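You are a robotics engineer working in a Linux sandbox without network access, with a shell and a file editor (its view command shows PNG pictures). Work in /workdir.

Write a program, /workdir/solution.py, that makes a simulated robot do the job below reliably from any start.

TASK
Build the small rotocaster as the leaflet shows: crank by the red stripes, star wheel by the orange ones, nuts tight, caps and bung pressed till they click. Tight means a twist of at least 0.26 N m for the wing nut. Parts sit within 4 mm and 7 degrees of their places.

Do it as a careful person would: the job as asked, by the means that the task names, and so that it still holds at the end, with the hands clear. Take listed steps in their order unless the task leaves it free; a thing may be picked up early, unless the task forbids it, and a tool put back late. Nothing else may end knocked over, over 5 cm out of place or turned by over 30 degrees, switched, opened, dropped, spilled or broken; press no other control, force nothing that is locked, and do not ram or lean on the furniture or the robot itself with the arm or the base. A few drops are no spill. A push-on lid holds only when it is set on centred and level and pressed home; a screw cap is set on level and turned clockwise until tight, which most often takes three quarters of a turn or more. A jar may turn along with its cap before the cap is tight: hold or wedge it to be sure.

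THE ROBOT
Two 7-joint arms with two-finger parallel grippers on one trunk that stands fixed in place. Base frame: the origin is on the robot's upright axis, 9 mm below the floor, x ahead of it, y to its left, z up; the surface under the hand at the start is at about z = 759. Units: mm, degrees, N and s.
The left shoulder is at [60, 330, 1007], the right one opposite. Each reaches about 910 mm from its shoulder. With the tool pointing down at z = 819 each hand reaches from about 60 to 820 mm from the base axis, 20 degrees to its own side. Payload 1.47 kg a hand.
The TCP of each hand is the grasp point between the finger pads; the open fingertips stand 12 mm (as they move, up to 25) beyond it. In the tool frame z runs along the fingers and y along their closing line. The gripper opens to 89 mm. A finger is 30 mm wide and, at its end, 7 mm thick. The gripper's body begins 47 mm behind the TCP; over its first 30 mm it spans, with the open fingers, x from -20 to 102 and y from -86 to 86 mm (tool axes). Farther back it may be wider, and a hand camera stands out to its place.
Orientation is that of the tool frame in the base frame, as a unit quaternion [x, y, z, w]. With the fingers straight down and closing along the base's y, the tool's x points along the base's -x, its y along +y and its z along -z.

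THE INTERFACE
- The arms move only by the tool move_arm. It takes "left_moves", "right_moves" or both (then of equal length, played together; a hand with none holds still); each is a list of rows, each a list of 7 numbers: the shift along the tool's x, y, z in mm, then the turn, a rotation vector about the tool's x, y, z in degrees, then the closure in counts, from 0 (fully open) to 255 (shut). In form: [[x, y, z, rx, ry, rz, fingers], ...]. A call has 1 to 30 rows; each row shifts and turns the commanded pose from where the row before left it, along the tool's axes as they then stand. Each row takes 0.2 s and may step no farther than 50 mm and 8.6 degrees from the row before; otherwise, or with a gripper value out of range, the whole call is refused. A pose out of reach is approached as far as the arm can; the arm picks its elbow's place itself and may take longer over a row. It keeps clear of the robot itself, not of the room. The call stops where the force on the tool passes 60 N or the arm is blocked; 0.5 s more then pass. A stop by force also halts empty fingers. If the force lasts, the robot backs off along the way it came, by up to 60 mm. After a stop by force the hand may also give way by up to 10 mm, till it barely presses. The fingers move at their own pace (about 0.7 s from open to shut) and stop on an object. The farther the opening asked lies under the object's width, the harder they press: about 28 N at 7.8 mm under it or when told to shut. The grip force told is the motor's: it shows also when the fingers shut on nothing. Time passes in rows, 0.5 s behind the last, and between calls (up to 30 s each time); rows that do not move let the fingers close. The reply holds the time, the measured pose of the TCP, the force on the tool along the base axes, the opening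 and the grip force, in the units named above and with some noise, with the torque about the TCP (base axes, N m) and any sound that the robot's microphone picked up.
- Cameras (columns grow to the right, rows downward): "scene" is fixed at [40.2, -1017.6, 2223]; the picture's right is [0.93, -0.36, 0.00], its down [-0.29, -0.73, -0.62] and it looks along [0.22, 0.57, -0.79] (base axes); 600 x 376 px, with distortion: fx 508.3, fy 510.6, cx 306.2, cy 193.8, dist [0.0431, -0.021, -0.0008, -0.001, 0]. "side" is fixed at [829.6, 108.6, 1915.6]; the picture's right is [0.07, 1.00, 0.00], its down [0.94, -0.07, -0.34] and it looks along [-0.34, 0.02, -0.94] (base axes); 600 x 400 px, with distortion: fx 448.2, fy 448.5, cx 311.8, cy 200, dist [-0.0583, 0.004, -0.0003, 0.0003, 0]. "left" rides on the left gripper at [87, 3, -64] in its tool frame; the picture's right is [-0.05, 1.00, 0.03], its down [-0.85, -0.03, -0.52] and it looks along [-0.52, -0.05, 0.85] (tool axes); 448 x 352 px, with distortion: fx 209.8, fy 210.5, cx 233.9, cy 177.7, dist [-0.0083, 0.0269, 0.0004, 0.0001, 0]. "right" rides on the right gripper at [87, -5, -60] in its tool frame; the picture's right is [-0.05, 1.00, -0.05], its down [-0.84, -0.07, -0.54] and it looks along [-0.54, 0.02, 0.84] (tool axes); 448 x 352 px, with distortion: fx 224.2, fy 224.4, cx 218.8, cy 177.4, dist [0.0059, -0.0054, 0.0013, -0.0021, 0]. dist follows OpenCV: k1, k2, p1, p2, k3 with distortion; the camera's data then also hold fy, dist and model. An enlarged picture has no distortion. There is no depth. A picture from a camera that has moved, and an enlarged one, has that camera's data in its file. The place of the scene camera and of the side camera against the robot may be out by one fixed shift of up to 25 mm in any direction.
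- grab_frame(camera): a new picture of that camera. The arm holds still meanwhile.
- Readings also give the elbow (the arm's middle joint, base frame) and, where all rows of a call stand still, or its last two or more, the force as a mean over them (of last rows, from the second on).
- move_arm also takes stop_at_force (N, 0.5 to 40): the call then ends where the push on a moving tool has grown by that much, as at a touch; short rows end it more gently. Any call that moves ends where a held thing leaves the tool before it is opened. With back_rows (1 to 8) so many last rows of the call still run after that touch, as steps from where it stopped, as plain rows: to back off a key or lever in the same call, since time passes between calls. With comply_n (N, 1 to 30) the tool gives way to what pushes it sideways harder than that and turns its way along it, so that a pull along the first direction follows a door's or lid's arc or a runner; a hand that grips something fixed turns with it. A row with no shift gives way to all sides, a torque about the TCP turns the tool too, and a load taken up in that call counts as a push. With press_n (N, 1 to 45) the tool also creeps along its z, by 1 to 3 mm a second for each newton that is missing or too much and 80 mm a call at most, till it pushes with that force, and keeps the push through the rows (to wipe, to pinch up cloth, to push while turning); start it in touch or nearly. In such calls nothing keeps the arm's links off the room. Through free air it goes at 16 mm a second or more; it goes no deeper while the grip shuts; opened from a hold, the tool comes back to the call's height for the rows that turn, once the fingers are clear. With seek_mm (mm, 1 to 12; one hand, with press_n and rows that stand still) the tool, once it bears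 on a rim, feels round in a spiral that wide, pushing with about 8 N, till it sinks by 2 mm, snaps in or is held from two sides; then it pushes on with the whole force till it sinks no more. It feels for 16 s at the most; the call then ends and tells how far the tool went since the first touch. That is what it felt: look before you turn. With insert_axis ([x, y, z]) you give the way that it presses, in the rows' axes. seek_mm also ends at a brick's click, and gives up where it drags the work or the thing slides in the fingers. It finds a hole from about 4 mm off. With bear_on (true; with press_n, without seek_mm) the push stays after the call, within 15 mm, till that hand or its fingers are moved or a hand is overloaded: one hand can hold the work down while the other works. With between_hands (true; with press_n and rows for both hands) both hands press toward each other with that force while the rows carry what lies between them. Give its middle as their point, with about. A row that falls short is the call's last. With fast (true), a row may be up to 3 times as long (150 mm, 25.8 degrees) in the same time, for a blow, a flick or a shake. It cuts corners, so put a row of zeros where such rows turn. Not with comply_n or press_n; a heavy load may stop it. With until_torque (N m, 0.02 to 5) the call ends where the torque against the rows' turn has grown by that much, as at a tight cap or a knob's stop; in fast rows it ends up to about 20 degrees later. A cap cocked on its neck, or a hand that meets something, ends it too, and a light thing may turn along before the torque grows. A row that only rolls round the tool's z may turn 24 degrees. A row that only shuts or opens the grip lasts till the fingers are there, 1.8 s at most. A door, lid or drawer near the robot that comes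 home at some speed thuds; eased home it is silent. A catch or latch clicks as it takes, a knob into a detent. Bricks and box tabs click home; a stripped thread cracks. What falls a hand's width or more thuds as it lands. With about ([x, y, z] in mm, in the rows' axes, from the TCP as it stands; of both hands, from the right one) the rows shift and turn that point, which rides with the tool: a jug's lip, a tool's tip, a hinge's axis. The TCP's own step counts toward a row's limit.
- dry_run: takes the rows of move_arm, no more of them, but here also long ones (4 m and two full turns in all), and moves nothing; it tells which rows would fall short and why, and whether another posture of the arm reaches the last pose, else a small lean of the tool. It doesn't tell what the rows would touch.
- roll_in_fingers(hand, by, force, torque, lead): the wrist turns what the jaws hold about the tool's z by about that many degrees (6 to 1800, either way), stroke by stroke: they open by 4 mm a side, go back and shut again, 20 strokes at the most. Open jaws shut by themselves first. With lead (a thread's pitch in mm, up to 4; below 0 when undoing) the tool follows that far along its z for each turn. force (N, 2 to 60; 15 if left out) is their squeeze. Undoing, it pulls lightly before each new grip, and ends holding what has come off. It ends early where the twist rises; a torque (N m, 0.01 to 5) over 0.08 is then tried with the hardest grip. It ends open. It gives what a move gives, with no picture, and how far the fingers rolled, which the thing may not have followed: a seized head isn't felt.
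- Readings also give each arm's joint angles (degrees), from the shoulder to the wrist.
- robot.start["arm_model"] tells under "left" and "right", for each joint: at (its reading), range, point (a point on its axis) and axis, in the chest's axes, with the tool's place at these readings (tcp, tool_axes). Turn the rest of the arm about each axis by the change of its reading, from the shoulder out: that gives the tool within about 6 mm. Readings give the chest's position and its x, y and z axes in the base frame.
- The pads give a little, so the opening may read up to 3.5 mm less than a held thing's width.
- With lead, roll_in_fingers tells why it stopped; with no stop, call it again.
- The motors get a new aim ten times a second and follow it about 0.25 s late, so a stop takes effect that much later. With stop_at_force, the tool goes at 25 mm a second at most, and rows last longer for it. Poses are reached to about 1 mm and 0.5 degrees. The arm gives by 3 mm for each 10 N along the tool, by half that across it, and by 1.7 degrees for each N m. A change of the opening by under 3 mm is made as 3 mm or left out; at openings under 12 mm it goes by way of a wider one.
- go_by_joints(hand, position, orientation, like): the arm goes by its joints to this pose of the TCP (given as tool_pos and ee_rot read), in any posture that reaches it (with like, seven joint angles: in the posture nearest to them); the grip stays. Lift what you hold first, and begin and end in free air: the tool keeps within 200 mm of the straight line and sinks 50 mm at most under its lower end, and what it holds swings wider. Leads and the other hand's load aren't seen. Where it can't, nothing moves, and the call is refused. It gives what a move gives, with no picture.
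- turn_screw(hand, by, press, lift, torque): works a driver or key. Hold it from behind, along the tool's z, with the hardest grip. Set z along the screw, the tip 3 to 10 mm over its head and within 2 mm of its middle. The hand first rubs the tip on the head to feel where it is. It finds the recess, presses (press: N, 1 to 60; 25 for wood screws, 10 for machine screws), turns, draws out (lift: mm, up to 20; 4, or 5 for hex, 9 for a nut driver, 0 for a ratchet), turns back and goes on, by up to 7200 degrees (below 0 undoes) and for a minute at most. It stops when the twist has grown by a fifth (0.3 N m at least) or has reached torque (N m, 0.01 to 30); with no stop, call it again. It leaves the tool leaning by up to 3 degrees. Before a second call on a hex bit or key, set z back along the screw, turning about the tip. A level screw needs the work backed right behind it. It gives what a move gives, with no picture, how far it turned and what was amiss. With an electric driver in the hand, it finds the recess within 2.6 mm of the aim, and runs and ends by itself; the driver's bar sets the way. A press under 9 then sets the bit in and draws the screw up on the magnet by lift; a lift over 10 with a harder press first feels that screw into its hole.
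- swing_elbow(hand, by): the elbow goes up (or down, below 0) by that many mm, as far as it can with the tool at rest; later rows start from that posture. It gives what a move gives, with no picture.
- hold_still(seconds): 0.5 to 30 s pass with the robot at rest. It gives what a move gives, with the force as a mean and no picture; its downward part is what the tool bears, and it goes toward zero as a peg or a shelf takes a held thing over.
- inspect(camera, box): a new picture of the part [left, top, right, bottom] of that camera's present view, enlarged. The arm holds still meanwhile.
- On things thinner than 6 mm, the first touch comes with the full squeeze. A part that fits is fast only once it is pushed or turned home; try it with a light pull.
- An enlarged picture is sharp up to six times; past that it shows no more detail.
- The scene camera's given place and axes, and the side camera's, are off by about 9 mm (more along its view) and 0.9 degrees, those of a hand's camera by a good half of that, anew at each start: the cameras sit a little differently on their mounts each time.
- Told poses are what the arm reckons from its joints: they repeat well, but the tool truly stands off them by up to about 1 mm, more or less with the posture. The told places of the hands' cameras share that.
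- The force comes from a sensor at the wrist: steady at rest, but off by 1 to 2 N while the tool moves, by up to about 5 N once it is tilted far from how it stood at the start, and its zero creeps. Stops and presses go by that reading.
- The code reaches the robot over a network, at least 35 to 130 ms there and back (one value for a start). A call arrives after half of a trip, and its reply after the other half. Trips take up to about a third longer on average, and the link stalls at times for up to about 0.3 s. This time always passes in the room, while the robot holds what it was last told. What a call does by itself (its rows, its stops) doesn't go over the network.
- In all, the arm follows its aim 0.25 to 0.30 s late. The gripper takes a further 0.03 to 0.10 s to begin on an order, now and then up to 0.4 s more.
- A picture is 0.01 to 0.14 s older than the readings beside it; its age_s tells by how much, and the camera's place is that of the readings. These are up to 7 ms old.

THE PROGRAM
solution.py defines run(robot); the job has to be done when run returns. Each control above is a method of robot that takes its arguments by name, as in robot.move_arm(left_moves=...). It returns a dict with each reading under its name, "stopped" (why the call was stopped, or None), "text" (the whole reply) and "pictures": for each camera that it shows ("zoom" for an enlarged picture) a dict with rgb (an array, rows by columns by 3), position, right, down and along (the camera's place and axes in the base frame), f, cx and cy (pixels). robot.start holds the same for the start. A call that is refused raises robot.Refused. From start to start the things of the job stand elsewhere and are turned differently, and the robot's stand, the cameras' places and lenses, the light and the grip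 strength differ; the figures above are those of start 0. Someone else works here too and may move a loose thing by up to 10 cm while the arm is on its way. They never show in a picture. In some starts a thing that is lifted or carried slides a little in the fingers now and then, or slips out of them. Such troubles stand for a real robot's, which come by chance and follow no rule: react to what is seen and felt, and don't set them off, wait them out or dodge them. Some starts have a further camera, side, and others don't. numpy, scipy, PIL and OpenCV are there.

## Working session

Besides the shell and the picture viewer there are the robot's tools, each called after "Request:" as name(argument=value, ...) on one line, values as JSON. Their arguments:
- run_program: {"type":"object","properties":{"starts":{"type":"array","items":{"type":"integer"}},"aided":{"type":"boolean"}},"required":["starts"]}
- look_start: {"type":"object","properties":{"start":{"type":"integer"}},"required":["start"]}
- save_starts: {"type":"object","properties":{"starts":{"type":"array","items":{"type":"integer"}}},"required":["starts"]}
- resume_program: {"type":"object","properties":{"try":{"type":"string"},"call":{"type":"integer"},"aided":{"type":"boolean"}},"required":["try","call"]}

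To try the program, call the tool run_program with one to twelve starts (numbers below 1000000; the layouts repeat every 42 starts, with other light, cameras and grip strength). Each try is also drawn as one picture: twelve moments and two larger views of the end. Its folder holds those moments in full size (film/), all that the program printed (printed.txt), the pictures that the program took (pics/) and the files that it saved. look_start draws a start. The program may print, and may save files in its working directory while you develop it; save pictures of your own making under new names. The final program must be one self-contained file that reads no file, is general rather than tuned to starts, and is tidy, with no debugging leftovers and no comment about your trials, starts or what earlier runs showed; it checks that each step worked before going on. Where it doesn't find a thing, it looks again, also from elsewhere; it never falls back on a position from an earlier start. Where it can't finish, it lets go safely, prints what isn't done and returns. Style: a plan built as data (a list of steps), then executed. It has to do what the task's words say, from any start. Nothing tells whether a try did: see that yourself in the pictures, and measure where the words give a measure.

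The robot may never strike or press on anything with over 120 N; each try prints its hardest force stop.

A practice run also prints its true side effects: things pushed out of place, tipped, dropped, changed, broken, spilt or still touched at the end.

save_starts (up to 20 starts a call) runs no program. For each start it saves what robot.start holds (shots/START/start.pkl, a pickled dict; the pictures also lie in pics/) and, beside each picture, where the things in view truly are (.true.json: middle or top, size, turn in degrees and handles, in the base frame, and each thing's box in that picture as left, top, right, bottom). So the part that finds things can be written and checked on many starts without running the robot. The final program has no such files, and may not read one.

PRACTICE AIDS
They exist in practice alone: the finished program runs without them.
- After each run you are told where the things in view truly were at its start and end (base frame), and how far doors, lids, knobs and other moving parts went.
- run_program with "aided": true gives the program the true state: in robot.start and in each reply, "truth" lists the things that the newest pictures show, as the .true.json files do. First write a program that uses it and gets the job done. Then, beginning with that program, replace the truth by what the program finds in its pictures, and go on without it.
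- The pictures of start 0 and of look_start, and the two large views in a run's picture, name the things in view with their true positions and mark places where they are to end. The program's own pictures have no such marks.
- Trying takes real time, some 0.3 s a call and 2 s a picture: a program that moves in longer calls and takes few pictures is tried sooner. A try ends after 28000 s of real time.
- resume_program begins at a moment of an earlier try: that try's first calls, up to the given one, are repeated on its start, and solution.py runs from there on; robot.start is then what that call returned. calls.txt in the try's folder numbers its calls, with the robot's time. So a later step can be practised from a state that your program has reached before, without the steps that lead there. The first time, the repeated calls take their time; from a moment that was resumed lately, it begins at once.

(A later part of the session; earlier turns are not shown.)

```bash
cd /workdir && ls -la . src dev && wc -l src/*.py && cat src/a_geometry.py src/b_parts.py
```

```text
.:
total 112
drwxr-xr-x  8 agent agent  4096 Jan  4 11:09 .
drwxr-xr-x 22 root  root   4096 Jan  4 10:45 ..
drwxr-xr-x  2 agent agent  4096 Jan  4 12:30 dev
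drwxr-xr-x  2 agent agent  4096 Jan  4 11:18 pics
drwxr-xr-x 25 agent agent  4096 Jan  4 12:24 runs
drwxr-xr-x 22 agent agent  4096 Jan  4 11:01 shots
-rw-r--r--  1 agent agent 76785 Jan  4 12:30 solution.py
drwxr-xr-x  2 agent agent  4096 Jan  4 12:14 src
drwxr-xr-x  3 agent agent  4096 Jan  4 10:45 start0

dev:
total 6224
drwxr-xr-x 2 agent agent    4096 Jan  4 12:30 .
drwxr-xr-x 8 agent agent    4096 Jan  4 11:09 ..
-rw-r--r-- 1 agent agent     298 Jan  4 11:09 build.py
-rw-r--r-- 1 agent agent    3052 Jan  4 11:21 cols.py
-rw-r--r-- 1 agent agent    3334 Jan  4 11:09 dimfit.py
-rw-r--r-- 1 agent agent     367 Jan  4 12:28 dims.py
-rw-r--r-- 1 agent agent     282 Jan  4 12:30 ed.py
-rw-r--r-- 1 agent agent    1463 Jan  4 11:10 fit_board.py
-rw-r--r-- 1 agent agent    4960 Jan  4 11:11 fit_parts.py
-rw-r--r-- 1 agent agent 6175723 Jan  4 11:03 leaf.png
-rwxr-xr-x 1 agent agent     314 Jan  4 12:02 lg.sh
-rw-r--r-- 1 agent agent    1945 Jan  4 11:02 lib0.py
-rw-r--r-- 1 agent agent    4120 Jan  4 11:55 log.py
-rw-r--r-- 1 agent agent     829 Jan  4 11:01 mont.py
-rw-r--r-- 1 agent agent     457 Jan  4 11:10 mount0.pkl
-rw-r--r-- 1 agent agent    2744 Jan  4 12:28 off.py
-rw-r--r-- 1 agent agent    1024 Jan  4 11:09 ortho.py
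-rw-r--r-- 1 agent agent    1752 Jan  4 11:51 plan_all.py
-rw-r--r-- 1 agent agent    1101 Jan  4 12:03 show.py
-rw-r--r-- 1 agent agent   76785 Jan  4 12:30 sol.py
-rw-r--r-- 1 agent agent    1059 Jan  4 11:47 sv.py
-rw-r--r-- 1 agent agent    1122 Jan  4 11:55 t1.py
-rw-r--r-- 1 agent agent    2429 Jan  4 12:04 t2.py
-rw-r--r-- 1 agent agent    3419 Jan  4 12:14 t3.py
-rw-r--r-- 1 agent agent    1514 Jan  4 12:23 t4.py
-rw-r--r-- 1 agent agent     672 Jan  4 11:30 t_survey.py
-rw-r--r-- 1 agent agent     911 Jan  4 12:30 tmp.py
-rw-r--r-- 1 agent agent    1409 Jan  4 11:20 tmp2.py
-rw-r--r-- 1 agent agent     684 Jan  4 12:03 tx.py

src:
total 108
drwxr-xr-x 2 agent agent  4096 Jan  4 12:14 .
drwxr-xr-x 8 agent agent  4096 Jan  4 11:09 ..
-rw-r--r-- 1 agent agent  9479 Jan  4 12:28 a_geometry.py
-rw-r--r-- 1 agent agent  6095 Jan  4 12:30 b_parts.py
-rw-r--r-- 1 agent agent 10412 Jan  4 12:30 c_vision.py
-rw-r--r-- 1 agent agent 10302 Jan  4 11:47 cc_spotting.py
-rw-r--r-- 1 agent agent 12317 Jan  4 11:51 d_arm.py
-rw-r--r-- 1 agent agent  5352 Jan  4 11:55 e_bench.py
-rw-r--r-- 1 agent agent  9659 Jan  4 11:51 f_survey.py
-rw-r--r-- 1 agent agent  6014 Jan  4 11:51 g_planning.py
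-rw-r--r-- 1 agent agent  5077 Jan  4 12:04 h_handling.py
-rw-r--r-- 1 agent agent  2060 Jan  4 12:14 i_plan.py
  232 src/a_geometry.py
   99 src/b_parts.py
  199 src/c_vision.py
  194 src/cc_spotting.py
  265 src/d_arm.py
  119 src/e_bench.py
  186 src/f_survey.py
  113 src/g_planning.py
  111 src/h_handling.py
   29 src/i_plan.py
 1547 total
import collections
import functools
import itertools

import cv2
import numpy as np
from scipy.optimize import least_squares
from scipy.spatial import cKDTree
from scipy.spatial.transform import Rotation

cv2.setNumThreads(1)

# ---------------------------------------------------------------------------
# Poses and solids (mm and degrees throughout)
# ---------------------------------------------------------------------------

X, Y, Z = np.eye(3)
BEVEL = 0.15


def unit(v):
    v = np.asarray(v, float)
    return v / np.maximum(np.linalg.norm(v, axis=-1, keepdims=True), 1e-12)


def turn(rotvec):
    """Rotation matrix of a rotation vector given in degrees."""
    return cv2.Rodrigues(np.radians(np.asarray(rotvec, float)))[0]


def rotvec(R):
    return Rotation.from_matrix(R[:3, :3]).as_rotvec(degrees=True)


def angle(a, b):
    return np.degrees(np.arccos(np.clip(unit(a) @ unit(b), -1, 1)))


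def heading(v):
    return np.degrees(np.arctan2(v[1], v[0]))


def wrap(degrees):
    return (degrees + 180) % 360 - 180


def pose(p=(0, 0, 0), R=np.eye(3)):
    T = np.eye(4)
    T[:3, :3], T[:3, 3] = R, p
    return T


def inverse(T):
    return pose(-T[:3, 3] @ T[:3, :3], T[:3, :3].T)


def carry(T, points):
    """Points of frame T in the frame that T is given in."""
    return np.asarray(points) @ T[:3, :3].T + T[:3, 3]


def shifted(T, v):
    return pose(T[:3, 3] + v, T[:3, :3])


def nudged(T, twist):
    """T after a shift and a turn about its own origin, both along the outer axes."""
    return pose(T[:3, 3] + twist[:3], turn(twist[3:]) @ T[:3, :3])


def twist_between(A, B):
    return np.r_[B[:3, 3] - A[:3, 3], rotvec(B[:3, :3] @ A[:3, :3].T)]


class Solid:
    """A convex body through two or more matching outlines, less its convex holes."""

    def __init__(self, outlines, colour=None, holes=(), smooth=False):
        self.outlines, self.colour, self.holes, self.smooth = np.array(outlines, float), colour, holes, smooth
        self.vertices = self.outlines.reshape(-1, 3)
        self.middle = self.vertices.mean(0)
        self.radius = np.linalg.norm(self.vertices - self.middle, axis=1).max()
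        a, b = self.outlines[:-1], self.outlines[1:]
        end = np.cross(a[0, 1] - a[0, 0], a[0, 2] - a[0, 1])
        normals = unit(np.vstack([end, *np.cross(np.roll(a, -1, 1) - a, b - a), end]))
        anchors = np.vstack([a[0, 0], *a, b[-1, 0]])
        self.normals = normals * np.sign(((anchors - self.middle) * normals).sum(1))[:, None]
        self.offsets = (self.normals * anchors).sum(1)

    def scaled(self, k):
        return Solid(self.outlines * k, self.colour, [hole.scaled(k) for hole in self.holes], self.smooth)

    def moved(self, T):
        return Solid(carry(T, self.outlines), self.colour, [hole.moved(T) for hole in self.holes], self.smooth)

    def edges(self):
        """Yields (start, end, normal of one face, normal of the other, is rounded off)."""
        n = self.outlines.shape[1]
        faces = [[self.normals[0]] * n, *self.normals[1:-1].reshape(-1, n, 3), [self.normals[-1]] * n]
        for (k, outline), i in itertools.product(enumerate(self.outlines), range(n)):
            yield outline[i], outline[(i + 1) % n], faces[k][i], faces[k + 1][i], False
            if k:
                yield self.outlines[k - 1, i], outline[i], faces[k][i], faces[k][i - 1], self.smooth
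        for hole in self.holes:
            for start, end, one, other, _ in list(hole.edges()):
                if abs(self.outside((start + end) / 2)) < 1e-3:
                    mouth, wall = sorted((one, other), key=lambda side: -self.outside((start + end + side) / 2))
                    yield start, end, -wall, mouth, False

    def outside(self, points):
        """About how far the points lie outside the body; holes count as filled."""
        return (points @ self.normals.T - self.offsets).max(-1)

    def contains(self, points):
        inside = self.outside(points) < 0
        for hole in self.holes:
            inside &= hole.outside(points) > 0
        return inside

    def crossing(self, points, rays):
        """Where points + t * rays enter and leave the body."""
        speed = rays @ self.normals.T
        speed[np.abs(speed) < 1e-9] = 1e-9
        t = (self.offsets - points @ self.normals.T) / speed
        return np.where(speed < 0, t, -np.inf).max(1), np.where(speed > 0, t, np.inf).min(1)

    def hides(self, points, eye):
        """Which points can't be seen from the eye because of this body."""
        rays = eye - points
        length = np.linalg.norm(rays, axis=1)
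        rays = rays / length[:, None]
        hidden = np.linalg.norm(np.cross(self.middle - points, rays), axis=1) < self.radius
        if hidden.any():
            points, rays = points[hidden], rays[hidden]
            enter, leave = self.crossing(points, rays)
            enter, leave = np.maximum(enter, 0), np.minimum(leave, length[hidden])
            through = leave - enter
            for hole in self.holes:
                a, b = hole.crossing(points, rays)
                through -= np.maximum(np.minimum(b, leave) - np.maximum(a, enter), 0)
            hidden[hidden] = through > 0.1
        return hidden


def loft(axis, sections, colour=None, holes=(), smooth=False):
    """A solid along "x", "y" or "z"; sections maps places on that axis to outlines across it."""
    return Solid([np.insert(np.array(outline, float), "xyz".index(axis), at, axis=1)
                  for at, outline in sections.items()], colour, holes, smooth)


def prism(axis, outline, span, colour=None, holes=()):
    return loft(axis, dict.fromkeys(span, outline), colour, holes)


def rectangle(u, v):
    u, v = [(-w / 2, w / 2) if np.isscalar(w) else w for w in (u, v)]
    return [(u[0], v[0]), (u[1], v[0]), (u[1], v[1]), (u[0], v[1])]


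def box(x, y, z, colour=None, holes=()):
    """Each extent is a (from, to) pair or a size centred on zero."""
    return prism("z", rectangle(x, y), (-z / 2, z / 2) if np.isscalar(z) else z, colour, holes)


def lathed(axis, diameters, colour=None, at=(0, 0), holes=()):
    """A round solid; diameters maps places on its axis to its diameter there."""
    a = np.linspace(0, 2 * np.pi, 20, endpoint=False)
    circle = np.c_[np.cos(a), np.sin(a)] * 0.503
    return loft(axis, {place: circle * size + at for place, size in diameters.items()}, colour, holes, True)


def rod(axis, diameter, span, colour=None, at=(0, 0), holes=()):
    return lathed(axis, dict.fromkeys(span, diameter), colour, at, holes)


def mirrored(axis, *solids):
    flip = 1 - 2 * np.eye(3)["xyz".index(axis)]
    return list(solids) + [solid.scaled(flip) for solid in solids]


class Screen:
    """Solids that may stand in the way of a view."""

    def __init__(self, solids):
        self.solids = solids
        self.vertices = np.vstack([solid.vertices for solid in solids])
        ends = np.cumsum([len(solid.vertices) for solid in solids])
        self.spans = [slice(end - len(solid.vertices), end) for solid, end in zip(solids, ends)]
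        self.middle = (self.vertices.min(0) + self.vertices.max(0)) / 2
        self.radius = np.linalg.norm(self.vertices - self.middle, axis=1).max()

    def contains(self, points):
        return np.any([solid.contains(points) for solid in self.solids], axis=0)

    def hides(self, points, eye):
        return np.any([solid.hides(points, eye) for solid in self.solids], axis=0)


class Shape(Screen):
    """A thing made of solids, with points spread along its edges."""

    def __init__(self, solids, scale=1.0):
        super().__init__([solid.scaled(scale) for solid in solids])
        self.spacing = np.clip(self.radius / 25, 1.0, 3.0)
        self._sample_edges(self.spacing)
        self.skin = np.vstack([self.vertices, self.points[::2]])
        self.normals = np.vstack([solid.normals for solid in self.solids])
        self.offsets = np.concatenate([solid.offsets for solid in self.solids])
        self.first_planes = np.cumsum([0] + [len(solid.offsets) for solid in self.solids[:-1]])

    def outside(self, points):
        """About how far the nearest of the points is from the shape; holes count as filled."""
        return np.maximum.reduceat(points @ self.normals.T - self.offsets, self.first_planes, axis=1).min()

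    def _sample_edges(self, spacing):
        edges = [edge + (solid.colour,) for solid in self.solids for edge in solid.edges()]
        start, end, one, other, smooth, colour = map(np.array, zip(*edges))
        counts = np.ceil(np.linalg.norm(end - start, axis=1) / spacing - 0.25).astype(int)
        index = np.repeat(np.arange(len(edges)), counts)
        share = np.concatenate([(np.arange(n) + 0.5) / max(n, 1) for n in counts])
        points = start[index] + share[:, None] * (end - start)[index]
        one, other = one[index], other[index]
        across = unit(one - other) * 0.08
        free = ~(self.contains(points + across) | self.contains(points - across))
        index = index[free]
        self.index, self.share = index, share[free]
        self.points, self.tangents = points[free], unit(end - start)[index]
        self.sides = np.stack([one[free], other[free]], 1)
        self.smooth, self.colours = smooth[index], colour[index]
        outer = np.all([solid.outside(self.points + side * 0.05) > 0 for solid in self.solids
                        for side in self.sides.transpose(1, 0, 2)], axis=0)
        self.points -= BEVEL * self.sides.sum(1) * (outer & ~self.smooth)[:, None]
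# ---------------------------------------------------------------------------
# The kit, at its nominal size
# ---------------------------------------------------------------------------


def fork(floor, y, colour):
    """The two prongs of an open bearing."""
    outline = [(4.4, floor), (14, floor), (14, floor + 9), (6.4, floor + 9), (4.4, floor + 7)]
    return mirrored("x", prism("y", outline, y, colour))


def axles(axis, root, drive):
    """A frame's stub axles; the one toward `drive` (+1 or -1) has a collar and a square end."""
    def stub(diameter, start, end, sign=drive):
        return rod(axis, diameter, (sign * start, sign * end), "steel", at=(0, 18))

    square, tip = rectangle(8, (14, 22)), rectangle(5, (15.5, 20.5))
    start, shoulder, collar, plain_end = root
    return [stub(14, start, shoulder), stub(14, start, shoulder, -drive), stub(8, shoulder, collar),
            stub(8, shoulder, plain_end, -drive), stub(11, collar, collar + 4),
            loft(axis, {drive * (collar + 4): square, drive * (collar + 20): square, drive * (collar + 22): tip},
                 "steel")]


SOLIDS = {
    "board": [
        box(339.8, 219.6, (3.4, 21), "wood",
            holes=[*mirrored("y", box(81, (49.6, 86.6), (9, 21))), rod("z", 14.5, (7, 21), at=(22, 0))]),
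        *mirrored("x", box((73.8, 106.1), 202.3, (21, 25), "slate"),
                  box((111.3, 148.9), 95.4, (21, 43), "pale", holes=[box((122.4, 137.8), 60.7, (21, 43))])),
        box((152.2, 167.3), 212.3, (21, 21.3), "red"), box(120.6, (-106.4, -92), (21, 21.3), "orange")],
    "rack": [box(230, 90, (0, 26), "wood",
                 holes=[box((-55.3, -7), 15.3, (18, 26)), box((22, 38), 61.5, (8, 26)), box((82, 98), 61.5, (8, 26))])],
    "peg": [lathed("z", {0: 12, 1: 14, 46: 14, 47: 12}, "ochre")],
    "rest": [box(80, 36, (0, 118.8), "green")],
    "upright": [
        prism("y", [(-30, 0), (30, 0), (30, 46), (14, 124), (-14, 124), (-30, 46)], (-7.5, 7.5), "pale"),
        box(28, 15, (124, 133), "pale"), *fork(133, (-7.5, 7.5), "pale")],
    "outer frame": [
        *mirrored("x", box((99.4, 113.6), 170.2, (0, 27.6), "pale")),
        *mirrored("y", box(198.8, (71.1, 85.1), (0, 13.8), "pale"), *fork(13.8, (71.1, 85.1), "white")),
        box((100.3, 112.7), 166.4, (27.6, 27.9), "red"), *axles("x", (113.6, 120.8, 139, 141), 1)],
    "inner frame": [
        *mirrored("x", box((63.2, 75.2), 116.2, (0, 13.8), "pale"),
                  lathed("z", {13.8: 6, 67.5: 6, 69: 4}, "steel", at=(50.2, 0))),
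        *mirrored("y", box(126.4, (46.1, 58.2), (0, 25.6), "pale")),
        box(126.4, 68, (0, 13.8), "wood", holes=[box(71, 55.2, (6, 13.8))]),
        box(122.4, (-57.3, -47), (25.6, 25.9), "orange"), *axles("y", (58.2, 68.5, 87, 88), -1)],
    "crank": [box((0, 15.6), 17.8, 17.8, "red", holes=[prism("x", rectangle(8.4, 8.4), (0, 15.6))]),
              box((9, 15.6), (-61.4, -8.9), 17.8, "red"), rod("x", 17.8, (15.6, 52.8), "black", at=(-52, 0))],
    "star wheel": [
        box(18, 14, 18, "orange", holes=[prism("y", rectangle(8.5, 8.5), (-7, 7))]),
        *mirrored("x", *mirrored("z", prism("y", [(9, 4.8), (21.2, 17), (17, 21.2), (4.8, 9)], (-7, 7),
                                            "orange")))],
    "lower mould": [
        box(69.8, 53.8, (0, 21.8), "white", holes=[rod("z", 34.8, (8, 21.8))]),
        *mirrored("x", *mirrored("y", lathed("z", {21.8: 8.8, 27: 5.3}, "white", at=(27, 19))))],
    "upper mould": [box(69.8, 53.8, (0, 21.8), "white",
                        holes=[rod("z", 13, (14, 21.8)), rod("z", 34.8, (0, 14))])],
    "batten": [box(128, 32, (0, 10), "brown",
                   holes=[rod("z", 20.8, (0, 10)), *mirrored("x", rod("z", 7, (0, 10), at=(50.2, 0)))])],
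    "wing nut": [
        rod("z", 19, (0, 2), "steel", holes=[rod("z", 6.7, (0, 2))]),
        rod("z", 13, (2, 10), "steel", holes=[rod("z", 6.7, (2, 10))]),
        *mirrored("x", prism("y", [(5.3, 2), (12.3, 4.4), (18.3, 11), (18.4, 17.6), (16.1, 21), (10.3, 21), (5.3, 10)],
                             (-1.6, 1.6), "steel"))],
    "bung": [rod("z", 12.6, (-6, 0), "yellow"), lathed("z", {0: 18, 24.1: 18, 26.2: 14}, "yellow")],
}
SOLIDS.update({colour + " cap": [box(38.6, 14.2, (8, 19.8), colour),
                                 *mirrored("x", box((14.5, 19.3), 14.2, (0, 8), colour))]
               for colour in ("blue", "black")})
IN_RACK = [("upright", pose((x, 0, 8), turn(Z * 90))) for x in (30, 90)] + [("bung", pose((-90, 0, 26)))]
SOLIDS["full rack"] = SOLIDS["rack"] + [solid.moved(T) for name, T in IN_RACK for solid in SOLIDS[name]]
RACK_PLACES = IN_RACK + [("star wheel", pose((-31, 0, 39.7)))]
LEAFLET = [prism("y", [(0, 0), (4, 0), (139, 290), (135, 290)], (-207, 207), "paper"),
           box((4, 188), 414, (0, 2), "paper")]

# For each kind of thing: how many there are, the colour it is spotted by, the turns that leave it
# unchanged, the axes that point up as it is laid out, and those that may do so after a fall.
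ROUND = [turn(Z * a) for a in range(0, 360, 30)]
SINGLE, HALF_TURN = ROUND[:1], ROUND[::6]
BRICK = [A @ B for A in HALF_TURN for B in (np.eye(3), turn(X * 180))]
Kind = collections.namedtuple("Kind", "count colour symmetry ups odd_ups", defaults=([Z], []))
KINDS = {
    "outer frame": Kind(1, "red", SINGLE),
    "inner frame": Kind(1, "orange", SINGLE),
    "rest": Kind(2, "green", BRICK, [Z], [Y, X]),
    "upright": Kind(2, "pale", HALF_TURN, [Z], [Y]),
    "bung": Kind(1, "yellow", ROUND, [Z], [X, -Z]),
    "batten": Kind(1, "brown", BRICK, [Z], [Y]),
    "crank": Kind(1, "red", SINGLE, [Z, -Z]),
    "star wheel": Kind(1, "orange", [A @ turn(Y * a) for A in BRICK for a in (0, 90)], [Z, Y]),
    "upper mould": Kind(1, "white", HALF_TURN, [Z], [Y, X, -Z]),
    "lower mould": Kind(1, "white", HALF_TURN, [Z], [Y, X, -Z]),
    "peg": Kind(1, "ochre", [A @ B for A in ROUND for B in BRICK[:2]], [Z], [X]),
    "blue cap": Kind(2, "blue", HALF_TURN, [Z, Y], [X, -Z]),
    "black cap": Kind(2, "black", HALF_TURN, [Z, Y], [X, -Z]),
    "wing nut": Kind(2, "steel", HALF_TURN, [Z], [unit([0, 1, -0.41])]),
}
```

```bash
cd /workdir && cat src/c_vision.py src/cc_spotting.py
```

```text
# ---------------------------------------------------------------------------
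# Pictures, and fitting shapes to their edges
# ---------------------------------------------------------------------------


class View:
    """A picture without distortion; its camera sits at `mount` on something at `carrier`."""

    def __init__(self, picture, carrier=np.eye(4), mount=None):
        self.K = np.array([[picture["f"], 0, picture["cx"] - 0.5],
                           [0, picture.get("fy", picture["f"]), picture["cy"] - 0.5], [0, 0, 1]])
        self.rgb = np.asarray(picture["rgb"]).astype(np.float32)
        if "dist" in picture:
            self.rgb = cv2.undistort(self.rgb, self.K, np.array(picture["dist"], float))
        self.size = np.array(self.rgb.shape[1::-1])
        self.carrier, self.arm, self.screens, self.outlines = carrier, None, [], {}
        self.mount = inverse(carrier) @ camera_pose(picture) if mount is None else mount
        self.light = cv2.GaussianBlur((self.rgb + 10) ** 2, (0, 0), 0.7)

    @property
    def pose(self):
        return self.carrier @ self.mount

    @property
    def eye(self):
        return self.pose[:3, 3]

    def palette(self):
        return Palette(self)

    def project(self, points, camera=None):
        p = carry(inverse(self.pose if camera is None else camera), points) @ self.K.T
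        return p[..., :2] / np.maximum(p[..., 2:], 1.0)

    def shows(self, pixels, margin=0):
        return ((pixels >= margin) & (pixels <= self.size - 1 - margin)).all(-1)

    def rays(self, pixels):
        pixels = np.asarray(pixels, float)
        flat = (pixels - self.K[:2, 2]) / np.diag(self.K)[:2]
        return np.concatenate([flat, np.ones_like(flat[..., :1])], -1) @ self.pose[:3, :3].T

    def on_level(self, pixels, z):
        rays = self.rays(pixels)
        return self.eye + rays * (z - self.eye[2]) / np.minimum(rays[..., 2:], -1e-3)

    def grain(self, point):
        """How many mm a pixel covers at this point."""
        return max((point - self.eye) @ self.pose[:3, 2], 40) / self.K[0, 0]


def camera_pose(picture):
    axes = np.array([picture["right"], picture["down"], picture["along"]], float).T
    return pose(picture["position"], Rotation.from_matrix(axes).as_matrix())


def sample(image, pixels):
    pixels = np.asarray(pixels, np.float32)
    flat = pixels.reshape(len(pixels), -1, 2)
    values = cv2.remap(image, flat, None, cv2.INTER_LINEAR, borderMode=cv2.BORDER_REPLICATE)
    return values.reshape(pixels.shape[:-1] + image.shape[2:])


def unhidden(points, eye, screens):
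    """Which points are in plain sight past the (shape, pose) pairs in screens."""
    free = np.ones(len(points), bool)
    for shape, T in screens:
        off_line = np.cross(carry(T, shape.middle) - eye, unit(points - eye))
        near = free & (np.linalg.norm(off_line, axis=1) < shape.radius)
        if near.any():
            back = inverse(T)
            free[near] = ~shape.hides(carry(back, points[near]), carry(back, eye))
    return free


def visible_edges(view, shape, T, screens=(), most=10000):
    """Edge points that the view should show: indices, pixels, outward normals, is on the outline."""
    eye = carry(inverse(T), view.eye)
    facing = np.einsum("nkj,nj->nk", shape.sides, unit(eye - shape.points))
    outline = (facing.max(1) > 0) & (facing.min(1) <= 0)
    points = carry(T, shape.points)
    pixels = view.project(points)
    crease = ~shape.smooth & (facing.min(1) > 0.12)
    index = np.flatnonzero((outline | crease) & view.shows(pixels, 3))
    index = index[::len(index) // most + 1]
    lifted = carry(T, shape.points[index] + (BEVEL + 0.05) * shape.sides[index].sum(1))
    index = index[unhidden(lifted, view.eye, [(shape, T), *view.screens, *screens])]
    pixels = pixels[index]
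    along = unit(view.project(carry(T, shape.points[index] + 0.1 * shape.tangents[index])) - pixels)
    normals = along[:, ::-1] * [1, -1]
    front = shape.sides[index, facing[index].argmax(1)]
    inward = np.cross(front, shape.tangents[index])
    inward *= -np.sign((inward * shape.sides[index].sum(1)).sum(1))[:, None]
    inside = view.project(carry(T, shape.points[index] + 0.1 * inward)) - pixels
    normals *= np.where((normals * inside).sum(1) > 0, -1, 1)[:, None]
    return index, pixels, normals, outline[index]


def edge_profiles(view, pixels, normals, steps):
    """How strong an edge lies at each inner step along the normals: in light, and in grey levels."""
    along = normals[:, None, None, ::-1] * [1, -1] * np.array([-2.5, -1, 1, 2.5])[:, None, None]
    strips = sample(view.light, pixels[:, None, None] + along + normals[:, None, None] * steps[:, None])
    one, other = (strips[:, 0] + strips[:, 1]) / 2, (strips[:, 2] + strips[:, 3]) / 2
    agreement = np.einsum("nsc,nsc->ns", one[:, 2:] - one[:, :-2], other[:, 2:] - other[:, :-2])
    contrast = np.sqrt(np.maximum(agreement, 0))
    return contrast, contrast / (2 * np.sqrt((one + other)[:, 1:-1] @ np.full(3, 1 / 6)))


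def find_edges(view, pixels, normals, reach):
    """For each pixel, how far along its normal the likeliest edge lies, and that edge's contrast."""
    if not len(pixels):
        return np.zeros((2, 0))
    steps = np.arange(-int(reach) - 2, int(reach) + 3)
    contrast, levels = edge_profiles(view, pixels, normals, steps)
    before, here, after = contrast[:, :-2], contrast[:, 1:-1], contrast[:, 2:]
    steps, levels = steps[2:-2], ((here >= before) & (here > after)) * levels[:, 1:-1]
    rows, best = np.arange(len(pixels)), (levels / (levels + 12) * np.exp(-(steps / reach) ** 2)).argmax(1)
    before, here, after = before[rows, best], here[rows, best], after[rows, best]
    fine = np.clip((after - before) / np.maximum(2 * (2 * here - before - after), 1e-6), -0.5, 0.5)
    return steps[best] + fine, levels[rows, best]


def edge_motions(view, shape, T, frame, screens, most):
    """Visible edge pixels, their normals, and how far each moves per mm or degree that the frame moves."""
    index, pixels, normals, _ = visible_edges(view, shape, T, screens, most)
    points, axes = carry(T, shape.points[index]), frame[:3, :3].T[:, None]
    moves = np.concatenate([axes + 0 * points, np.radians(np.cross(axes, points - frame[:3, 3]))])
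    return pixels, normals, ((view.project(points + moves * 1e-3) - pixels) * normals).sum(-1).T * 1e3


def rough_step(shape, T, views, frame, spread, screens, slack):
    """The move, in units of the spread, that brings the most edges onto edges up to `slack` mm away."""
    profiles, motions, half = [], [], 24
    for view in views:
        pixels, normals, motion = edge_motions(view, shape, T, frame, screens, 60 + 150 // len(views))
        if len(pixels):
            stride = max(slack / view.grain(carry(T, shape.middle)) / half, 0.6)
            levels = edge_profiles(view, pixels, normals, np.arange(-half - 1, half + 2) * stride)[1]
            profiles.append(levels / (levels + 12))
            motions.append(motion * spread / stride)
    best, random = np.zeros((1, 6)), np.random.default_rng(0)
    for width, blur in ((1, 4), (0.5, 3), (0.3, 2), (0.17, 1), (0.1, 1), (0.05, 0)) if profiles else ():
        wide = cv2.blur(cv2.dilate(np.vstack(profiles), np.ones((1, blur | 1))), (2 * blur + 1, 1))
        trials = np.vstack([best, np.resize(best, (500, 6)) + random.normal(0, 0.6 * width, (500, 6))])
        at = np.clip(trials @ np.vstack(motions).T + half + 0.5, 0, 2 * half).astype(int)
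        scores = wide[np.arange(len(wide)), at].mean(1) - 0.008 * (trials ** 2).sum(1)
        best = trials[np.argsort(-scores)[:15]]
    return best[0]


def fit(shape, T, views, spread, screens=(), slack=0.0, axes=np.eye(3), pivot=None):
    """The pose near T at which the shape's edges lie best on those in the pictures.

    spread tells how far it may be shifted along the axes and turned about them round the pivot;
    slack, in mm, how far to search for edges that may be more than a millimetre off.
    """
    frame = pose(carry(T, shape.middle) if pivot is None else pivot, axes)
    within, spread = inverse(frame) @ T, np.array(spread, float)
    views = [view for view in views if view.shows(view.project(carry(T, shape.skin))).any()]
    x = rough_step(shape, T, views, frame, spread, screens, slack) if slack else np.zeros(6)
    for reach in (1.5 + slack / 10, 1 + slack / 30, 0.6, None):
        moved = frame @ nudged(np.eye(4), x * spread)
        T = moved @ within
        if reach is None or not views:
            return T
        rows = []
        for view in views:
            pixels, normals, motion = edge_motions(view, shape, T, moved, screens, 400)
            grain = view.grain(carry(T, shape.middle))
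            noise, pixel_reach = np.hypot(0.35, 0.15 / grain), np.clip(reach / grain, 2, 20)
            offsets, contrast = find_edges(view, pixels, normals, pixel_reach)
            weights = np.clip((contrast - 2) / 10, 0, 1) * min(1, 40 / (len(pixels) + 1)) / noise ** 2
            rows.append(np.c_[motion * spread, offsets, weights, np.tile([2 * noise, pixel_reach], (len(pixels), 1))])
        J, (offsets, weights, finest, widest) = np.vstack(rows)[:, :6], np.vstack(rows)[:, 6:].T
        step = np.zeros(6)
        for k in range(1, 9):
            w = weights / (1 + ((J @ step - offsets) / np.maximum(finest, widest / k)) ** 2) ** 2
            step = np.linalg.solve(J.T @ (J * w[:, None]) + np.eye(6), J.T @ (w * offsets) - x)
        x = x + step


def on_table(slack, turning=5):
    """The spread of a thing that may have been pushed about, but lies as it lay."""
    return [slack, slack, 0.001, 0.001, 0.001, turning]


def support(shape, T, views, screens=()):
    """The share of the shape's visible edges that the pictures do show; all directions count alike."""
    borne, total = 0.0, 3.0
    for view in views:
        _, pixels, normals, outline = visible_edges(view, shape, T, screens, 400)
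        tolerance = np.hypot(0.9, 0.4 / view.grain(carry(T, shape.middle)))
        offsets, contrast = find_edges(view, pixels, normals, 2 * tolerance)
        crowding = ((normals @ normals.T) ** 4).mean(1) if len(pixels) else 1
        weights = np.where(outline, 0.5, 0.25) / np.maximum(crowding, 0.12)
        borne += weights @ (np.clip((contrast - 1) / 3, 0, 1) / (1 + (offsets / tolerance) ** 4))
        total += weights.sum()
    return borne / total
# ---------------------------------------------------------------------------
# Spotting things by their colours
# ---------------------------------------------------------------------------

# As logarithms of ratios to the blue table: redness, blueness, their spread, least and most brightness.
COLOURS = {
    "table": (0, 0, 0.045, -0.45, 0.2), "blue": (-0.27, 0.3, 0.13, -1.3, 0.4),
    "green": (-0.38, -0.54, 0.18, -1.2, 0.6), "red": (0.9, -0.2, 0.18, -1, 0.5),
    "orange": (0.62, -0.8, 0.17, -0.7, 0.7), "brown": (0.55, -0.53, 0.14, -1, 0.2),
    "ochre": (0.27, -0.8, 0.17, -0.8, 0.8), "yellow": (0.22, -1.1, 0.2, -0.8, 0.8),
    "wood": (0.24, -0.58, 0.15, -0.5, 0.8), "pale": (0.18, -0.32, 0.11, -0.3, 1.1),
    "white": (0.13, -0.2, 0.08, -0.1, 1.2), "paper": (0.17, -0.27, 0.14, -0.3, 1.2),
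    "slate": (0.12, -0.19, 0.07, -0.6, 0.1), "black": (0.1, -0.14, 0.08, -2, -0.35),
    "steel": (0.1, -0.13, 0.09, 0.25, 1.5)}


def tints(rgb):
    """Each pixel's redness, blueness and brightness against the table's."""
    logs = np.log(cv2.GaussianBlur(rgb, (0, 0), 0.7) + 8)
    tint = np.dstack([logs[..., 0] - logs[..., 1], logs[..., 2] - logs[..., 1], logs.mean(-1)])
    blueness = tint[..., 1] - tint[..., 0]
    table = (blueness > 0.1) & (blueness < 0.55) & (tint[..., 2] > 3.9)
    if table.mean() < 0.03:
        return tint - [-0.12, 0.15, np.median(tint[..., 2]) - 0.4]
    for _ in range(2):
        tint -= np.median(tint[table], axis=0)
        table = (np.abs(tint) < [0.06, 0.06, 0.5]).all(-1)
    coarse = cv2.resize(np.dstack([tint * table[..., None], table]), None, None, 0.125, 0.125, cv2.INTER_AREA)
    local = cv2.resize(cv2.GaussianBlur(coarse, (0, 0), 5), table.shape[::-1])
    return tint - local[..., :3] / (local[..., 3:] + 0.02)


class Palette(dict):
    """For each colour, how much every pixel of a view looks like it rather than like the table."""

    def __init__(self, view):
        self.tint, self.blank = tints(view.rgb), view.rgb.max(-1) == 0
        self.rival = self.likeness("table") + 0.12
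        self.contrast = (np.array(np.gradient(np.sqrt(view.light), axis=(0, 1))) ** 2).sum((0, 3))
        table = cv2.erode(np.uint8(cv2.blur(self["table"], (7, 7)) > 0.6), np.ones((13, 13)))
        if table.any():
            paint(table, np.argwhere(table)[:, ::-1], 1)
        self.over_table = cv2.dilate(table, np.ones((11, 11))) > 0

    def likeness(self, colour):
        red, blue, spread, dark, bright = COLOURS[colour]
        redness, blueness, brightness = self.tint.transpose(2, 0, 1)
        beyond = (brightness - np.clip(brightness, dark, bright)) / 0.12
        return np.exp(-(((redness - red) ** 2 + (blueness - blue) ** 2) / spread ** 2 + beyond ** 2) / 2)

    def __missing__(self, colour):
        own = self.likeness(colour)
        self[colour] = (1.12 * own / (own + (0.12 if colour == "table" else self.rival))).astype(np.float32)
        return self[colour]


def hull(pixels):
    return cv2.convexHull(np.rint(pixels * 8).astype(np.int32))


def paint(canvas, pixels, value):
    cv2.fillConvexPoly(canvas, hull(pixels), value, shift=3)


def covered(view, screens):
    """The pixels that show any of the screens."""
    canvas = np.zeros(view.size[::-1], np.uint8)
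    for shape, T in screens:
        key = (shape, T.tobytes(), view.mount.tobytes())
        if key not in view.outlines:
            pixels = np.clip(view.project(carry(T, shape.vertices)), -5000, 5000)
            ahead = (carry(T, shape.vertices) - view.eye) @ view.pose[:3, 2] > 0
            view.outlines[key] = [hull(pixels[span]) for span in shape.spans if ahead[span].any()]
        for outline in view.outlines[key]:
            cv2.fillConvexPoly(canvas, outline, 1, shift=3)
    return cv2.dilate(canvas, np.ones((5, 5))) > 0


def blind(view, screens):
    """The pixels in which nothing new can be seen."""
    return covered(view, [*view.screens, *screens]) | view.palette.blank


class Matcher:
    """Compares drawings of a shape with the colours of a view whose pixels are `grain` mm wide."""
    BORDER, UNSEEN = 100, 0.3

    def __init__(self, view, shape, hidden, grain):
        zoom = np.clip(3 * grain / np.sqrt(shape.radius), 0.1, 1)
        self.view, self.shape, self.zoom = view, shape, zoom
        self.colours = sorted({solid.colour for solid in shape.solids})
        maps = [view.palette[colour] for colour in self.colours]
        maps = [np.where(hidden, np.float32(self.UNSEEN), m) for m in maps + [np.max(maps, axis=0)]]
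        self.maps = [np.pad(cv2.resize(m, None, None, zoom, zoom, cv2.INTER_AREA), self.BORDER,
                            constant_values=self.UNSEEN) for m in maps]

    def best(self, T, reach):
        """How well the shape can be made to match by moving it up to `reach` pixels, and its pose then."""
        points = carry(T, self.shape.vertices)
        pixels = (np.clip(self.view.project(points), -5000, 5000) + 0.5) * self.zoom - 0.5 + self.BORDER
        reach = int(reach * self.zoom)
        low = np.maximum(pixels.min(0) - 3, reach).astype(int)
        high = np.minimum(pixels.max(0) + 5, np.array(self.maps[0].shape[::-1]) - reach).astype(int)
        if (high - low < 3).any():
            return 0.0, T
        labels = np.zeros((high - low)[::-1] * 3, np.uint8)
        corners = (pixels - low) * 3 + 1
        for i in np.argsort(np.maximum.reduceat(points[:, 2], [span.start for span in self.shape.spans])):
            paint(labels, corners[self.shape.spans[i]], self.colours.index(self.shape.solids[i].colour) + 1)
        labels = labels[1::3, 1::3]
        areas = [labels == i + 1 for i in range(len(self.colours))]
        weights = np.sqrt([area.sum() + 1e-6 for area in areas])
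        areas.append((cv2.dilate(labels, np.ones((5, 5))) > 0) & (labels == 0))
        window = tuple(slice(a - reach, b + reach) for a, b in zip(low[::-1], high[::-1]))
        scores = sum(cv2.matchTemplate(m[window], np.float32(area * weight / max(area.sum(), 1)), cv2.TM_CCORR)
                     for m, area, weight in zip(self.maps, areas, [*weights / weights.sum(), -0.6]))
        _, score, _, at = cv2.minMaxLoc(scores)
        middle = carry(T, self.shape.middle)
        moved = self.view.on_level(self.view.project(middle) + (np.array(at) - reach) / self.zoom, middle[2])
        return score, shifted(T, moved - middle)


def blobs(view, colour, hidden):
    """Yields the centre, half the extent and the area, in pixels, of each patch of a colour."""
    mask = (view.palette[colour] > 0.5) & view.palette.over_table & ~hidden
    joined = cv2.morphologyEx(mask.astype(np.uint8), cv2.MORPH_CLOSE, np.ones((3, 3)))
    _, _, stats, centres = cv2.connectedComponentsWithStats(joined)
    for i in np.argsort(-stats[1:, 4])[:6] + 1:
        yield centres[i], stats[i, 2:4].max() / 2, stats[i, 4]


def attitudes(up, symmetry, step):
    """The distinct ways, `step` degrees apart, in which a thing can lie with this axis up."""
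    level = turn(X * 180) if up[2] < -0.99 else turn(unit(np.cross(up, Z)) * angle(up, Z))
    folds = sum(angle(R @ up, up) < 1 for R in symmetry)
    return [turn(Z * yaw) @ level for yaw in np.arange(0, 360 / folds if folds < 12 else 1, step)]


def explained(view, shape, T, hidden):
    """The share of the contrast within the shape's outline that its own edges account for."""
    pixels = visible_edges(view, shape, T)[1]
    rows, columns = np.nonzero(covered(view, [(shape, T)]) & ~hidden)
    if not len(rows) or not len(pixels):
        return 0.0
    near = 1.5 + shape.spacing / 2 / view.grain(carry(T, shape.middle))
    distances = cKDTree(pixels).query(np.c_[columns, rows], distance_upper_bound=near)[0]
    contrast = view.palette.contrast[rows, columns]
    return contrast @ (distances < near) / (contrast.sum() + 1e-6)


def merit(shape, T, views, screens):
    """From 0 to 1, how well the views bear out that the shape stands at T."""
    total, weights = 0.0, 0.15
    for view in views:
        points = carry(T, shape.skin)
        pixels = view.project(points)
        pixels = pixels[view.shows(pixels)].astype(int)
        if len(pixels) > 0.2 * len(points):
            hidden = blind(view, screens)
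            weight = ((~hidden[pixels[:, 1], pixels[:, 0]]).sum() / len(points)) ** 3
            colours = Matcher(view, shape, hidden, view.grain(points.mean(0))).best(T, 0)[0]
            edges = support(shape, T, [view], screens) * explained(view, shape, T, hidden)
            total, weights = total + weight * np.sqrt(max(colours, 0) * edges), weights + weight
    return total / weights


def spot(view, shape, kind, ups, levels, screens):
    """Yields (score, pose) for what may be this shape, lying at one of the levels with one of the axes up."""
    hidden = blind(view, screens)
    marks = np.vstack([solid.vertices for solid in shape.solids if solid.colour == kind.colour])
    mark, least_area = (marks.min(0) + marks.max(0)) / 2, np.prod(np.sort(np.ptp(marks, axis=0))[1:]) / 12
    for centre, extent, area in blobs(view, kind.colour, hidden):
        grain = view.grain(view.on_level(centre, levels[0]))
        if area * grain ** 2 < least_area:
            continue
        matcher, trials = Matcher(view, shape, hidden, grain), []
        for floor, up in itertools.product(levels, ups):
            for R in attitudes(up, kind.symmetry, np.clip(800 / shape.radius, 6, 15)):
                height = floor - ((shape.vertices - mark) @ R[2]).min()
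                T = pose(view.on_level(centre, height) - R @ mark, R)
                trials.append(matcher.best(T, min(extent, 60) + 0.3 * shape.radius / grain))
        least = max(0.2, max(score for score, _ in trials) - 0.15)
        yield from (trial for trial in trials if trial[0] > least)


def distinct(trials, shape, kind, most):
    """The poses of the best (score, pose) trials, leaving out near repeats and crowds at one place."""
    kept = []
    for _, T in sorted(trials, key=lambda trial: -trial[0]):
        near = [U for U in kept if np.linalg.norm(carry(T, shape.middle) - carry(U, shape.middle)) < shape.radius / 2]
        alike = any(np.trace(U[:3, :3].T @ T[:3, :3] @ R) > 2.8 for U in near for R in kind.symmetry)
        if len(kept) < most and len(near) < 4 and not alike:
            kept.append(T)
    return kept
```

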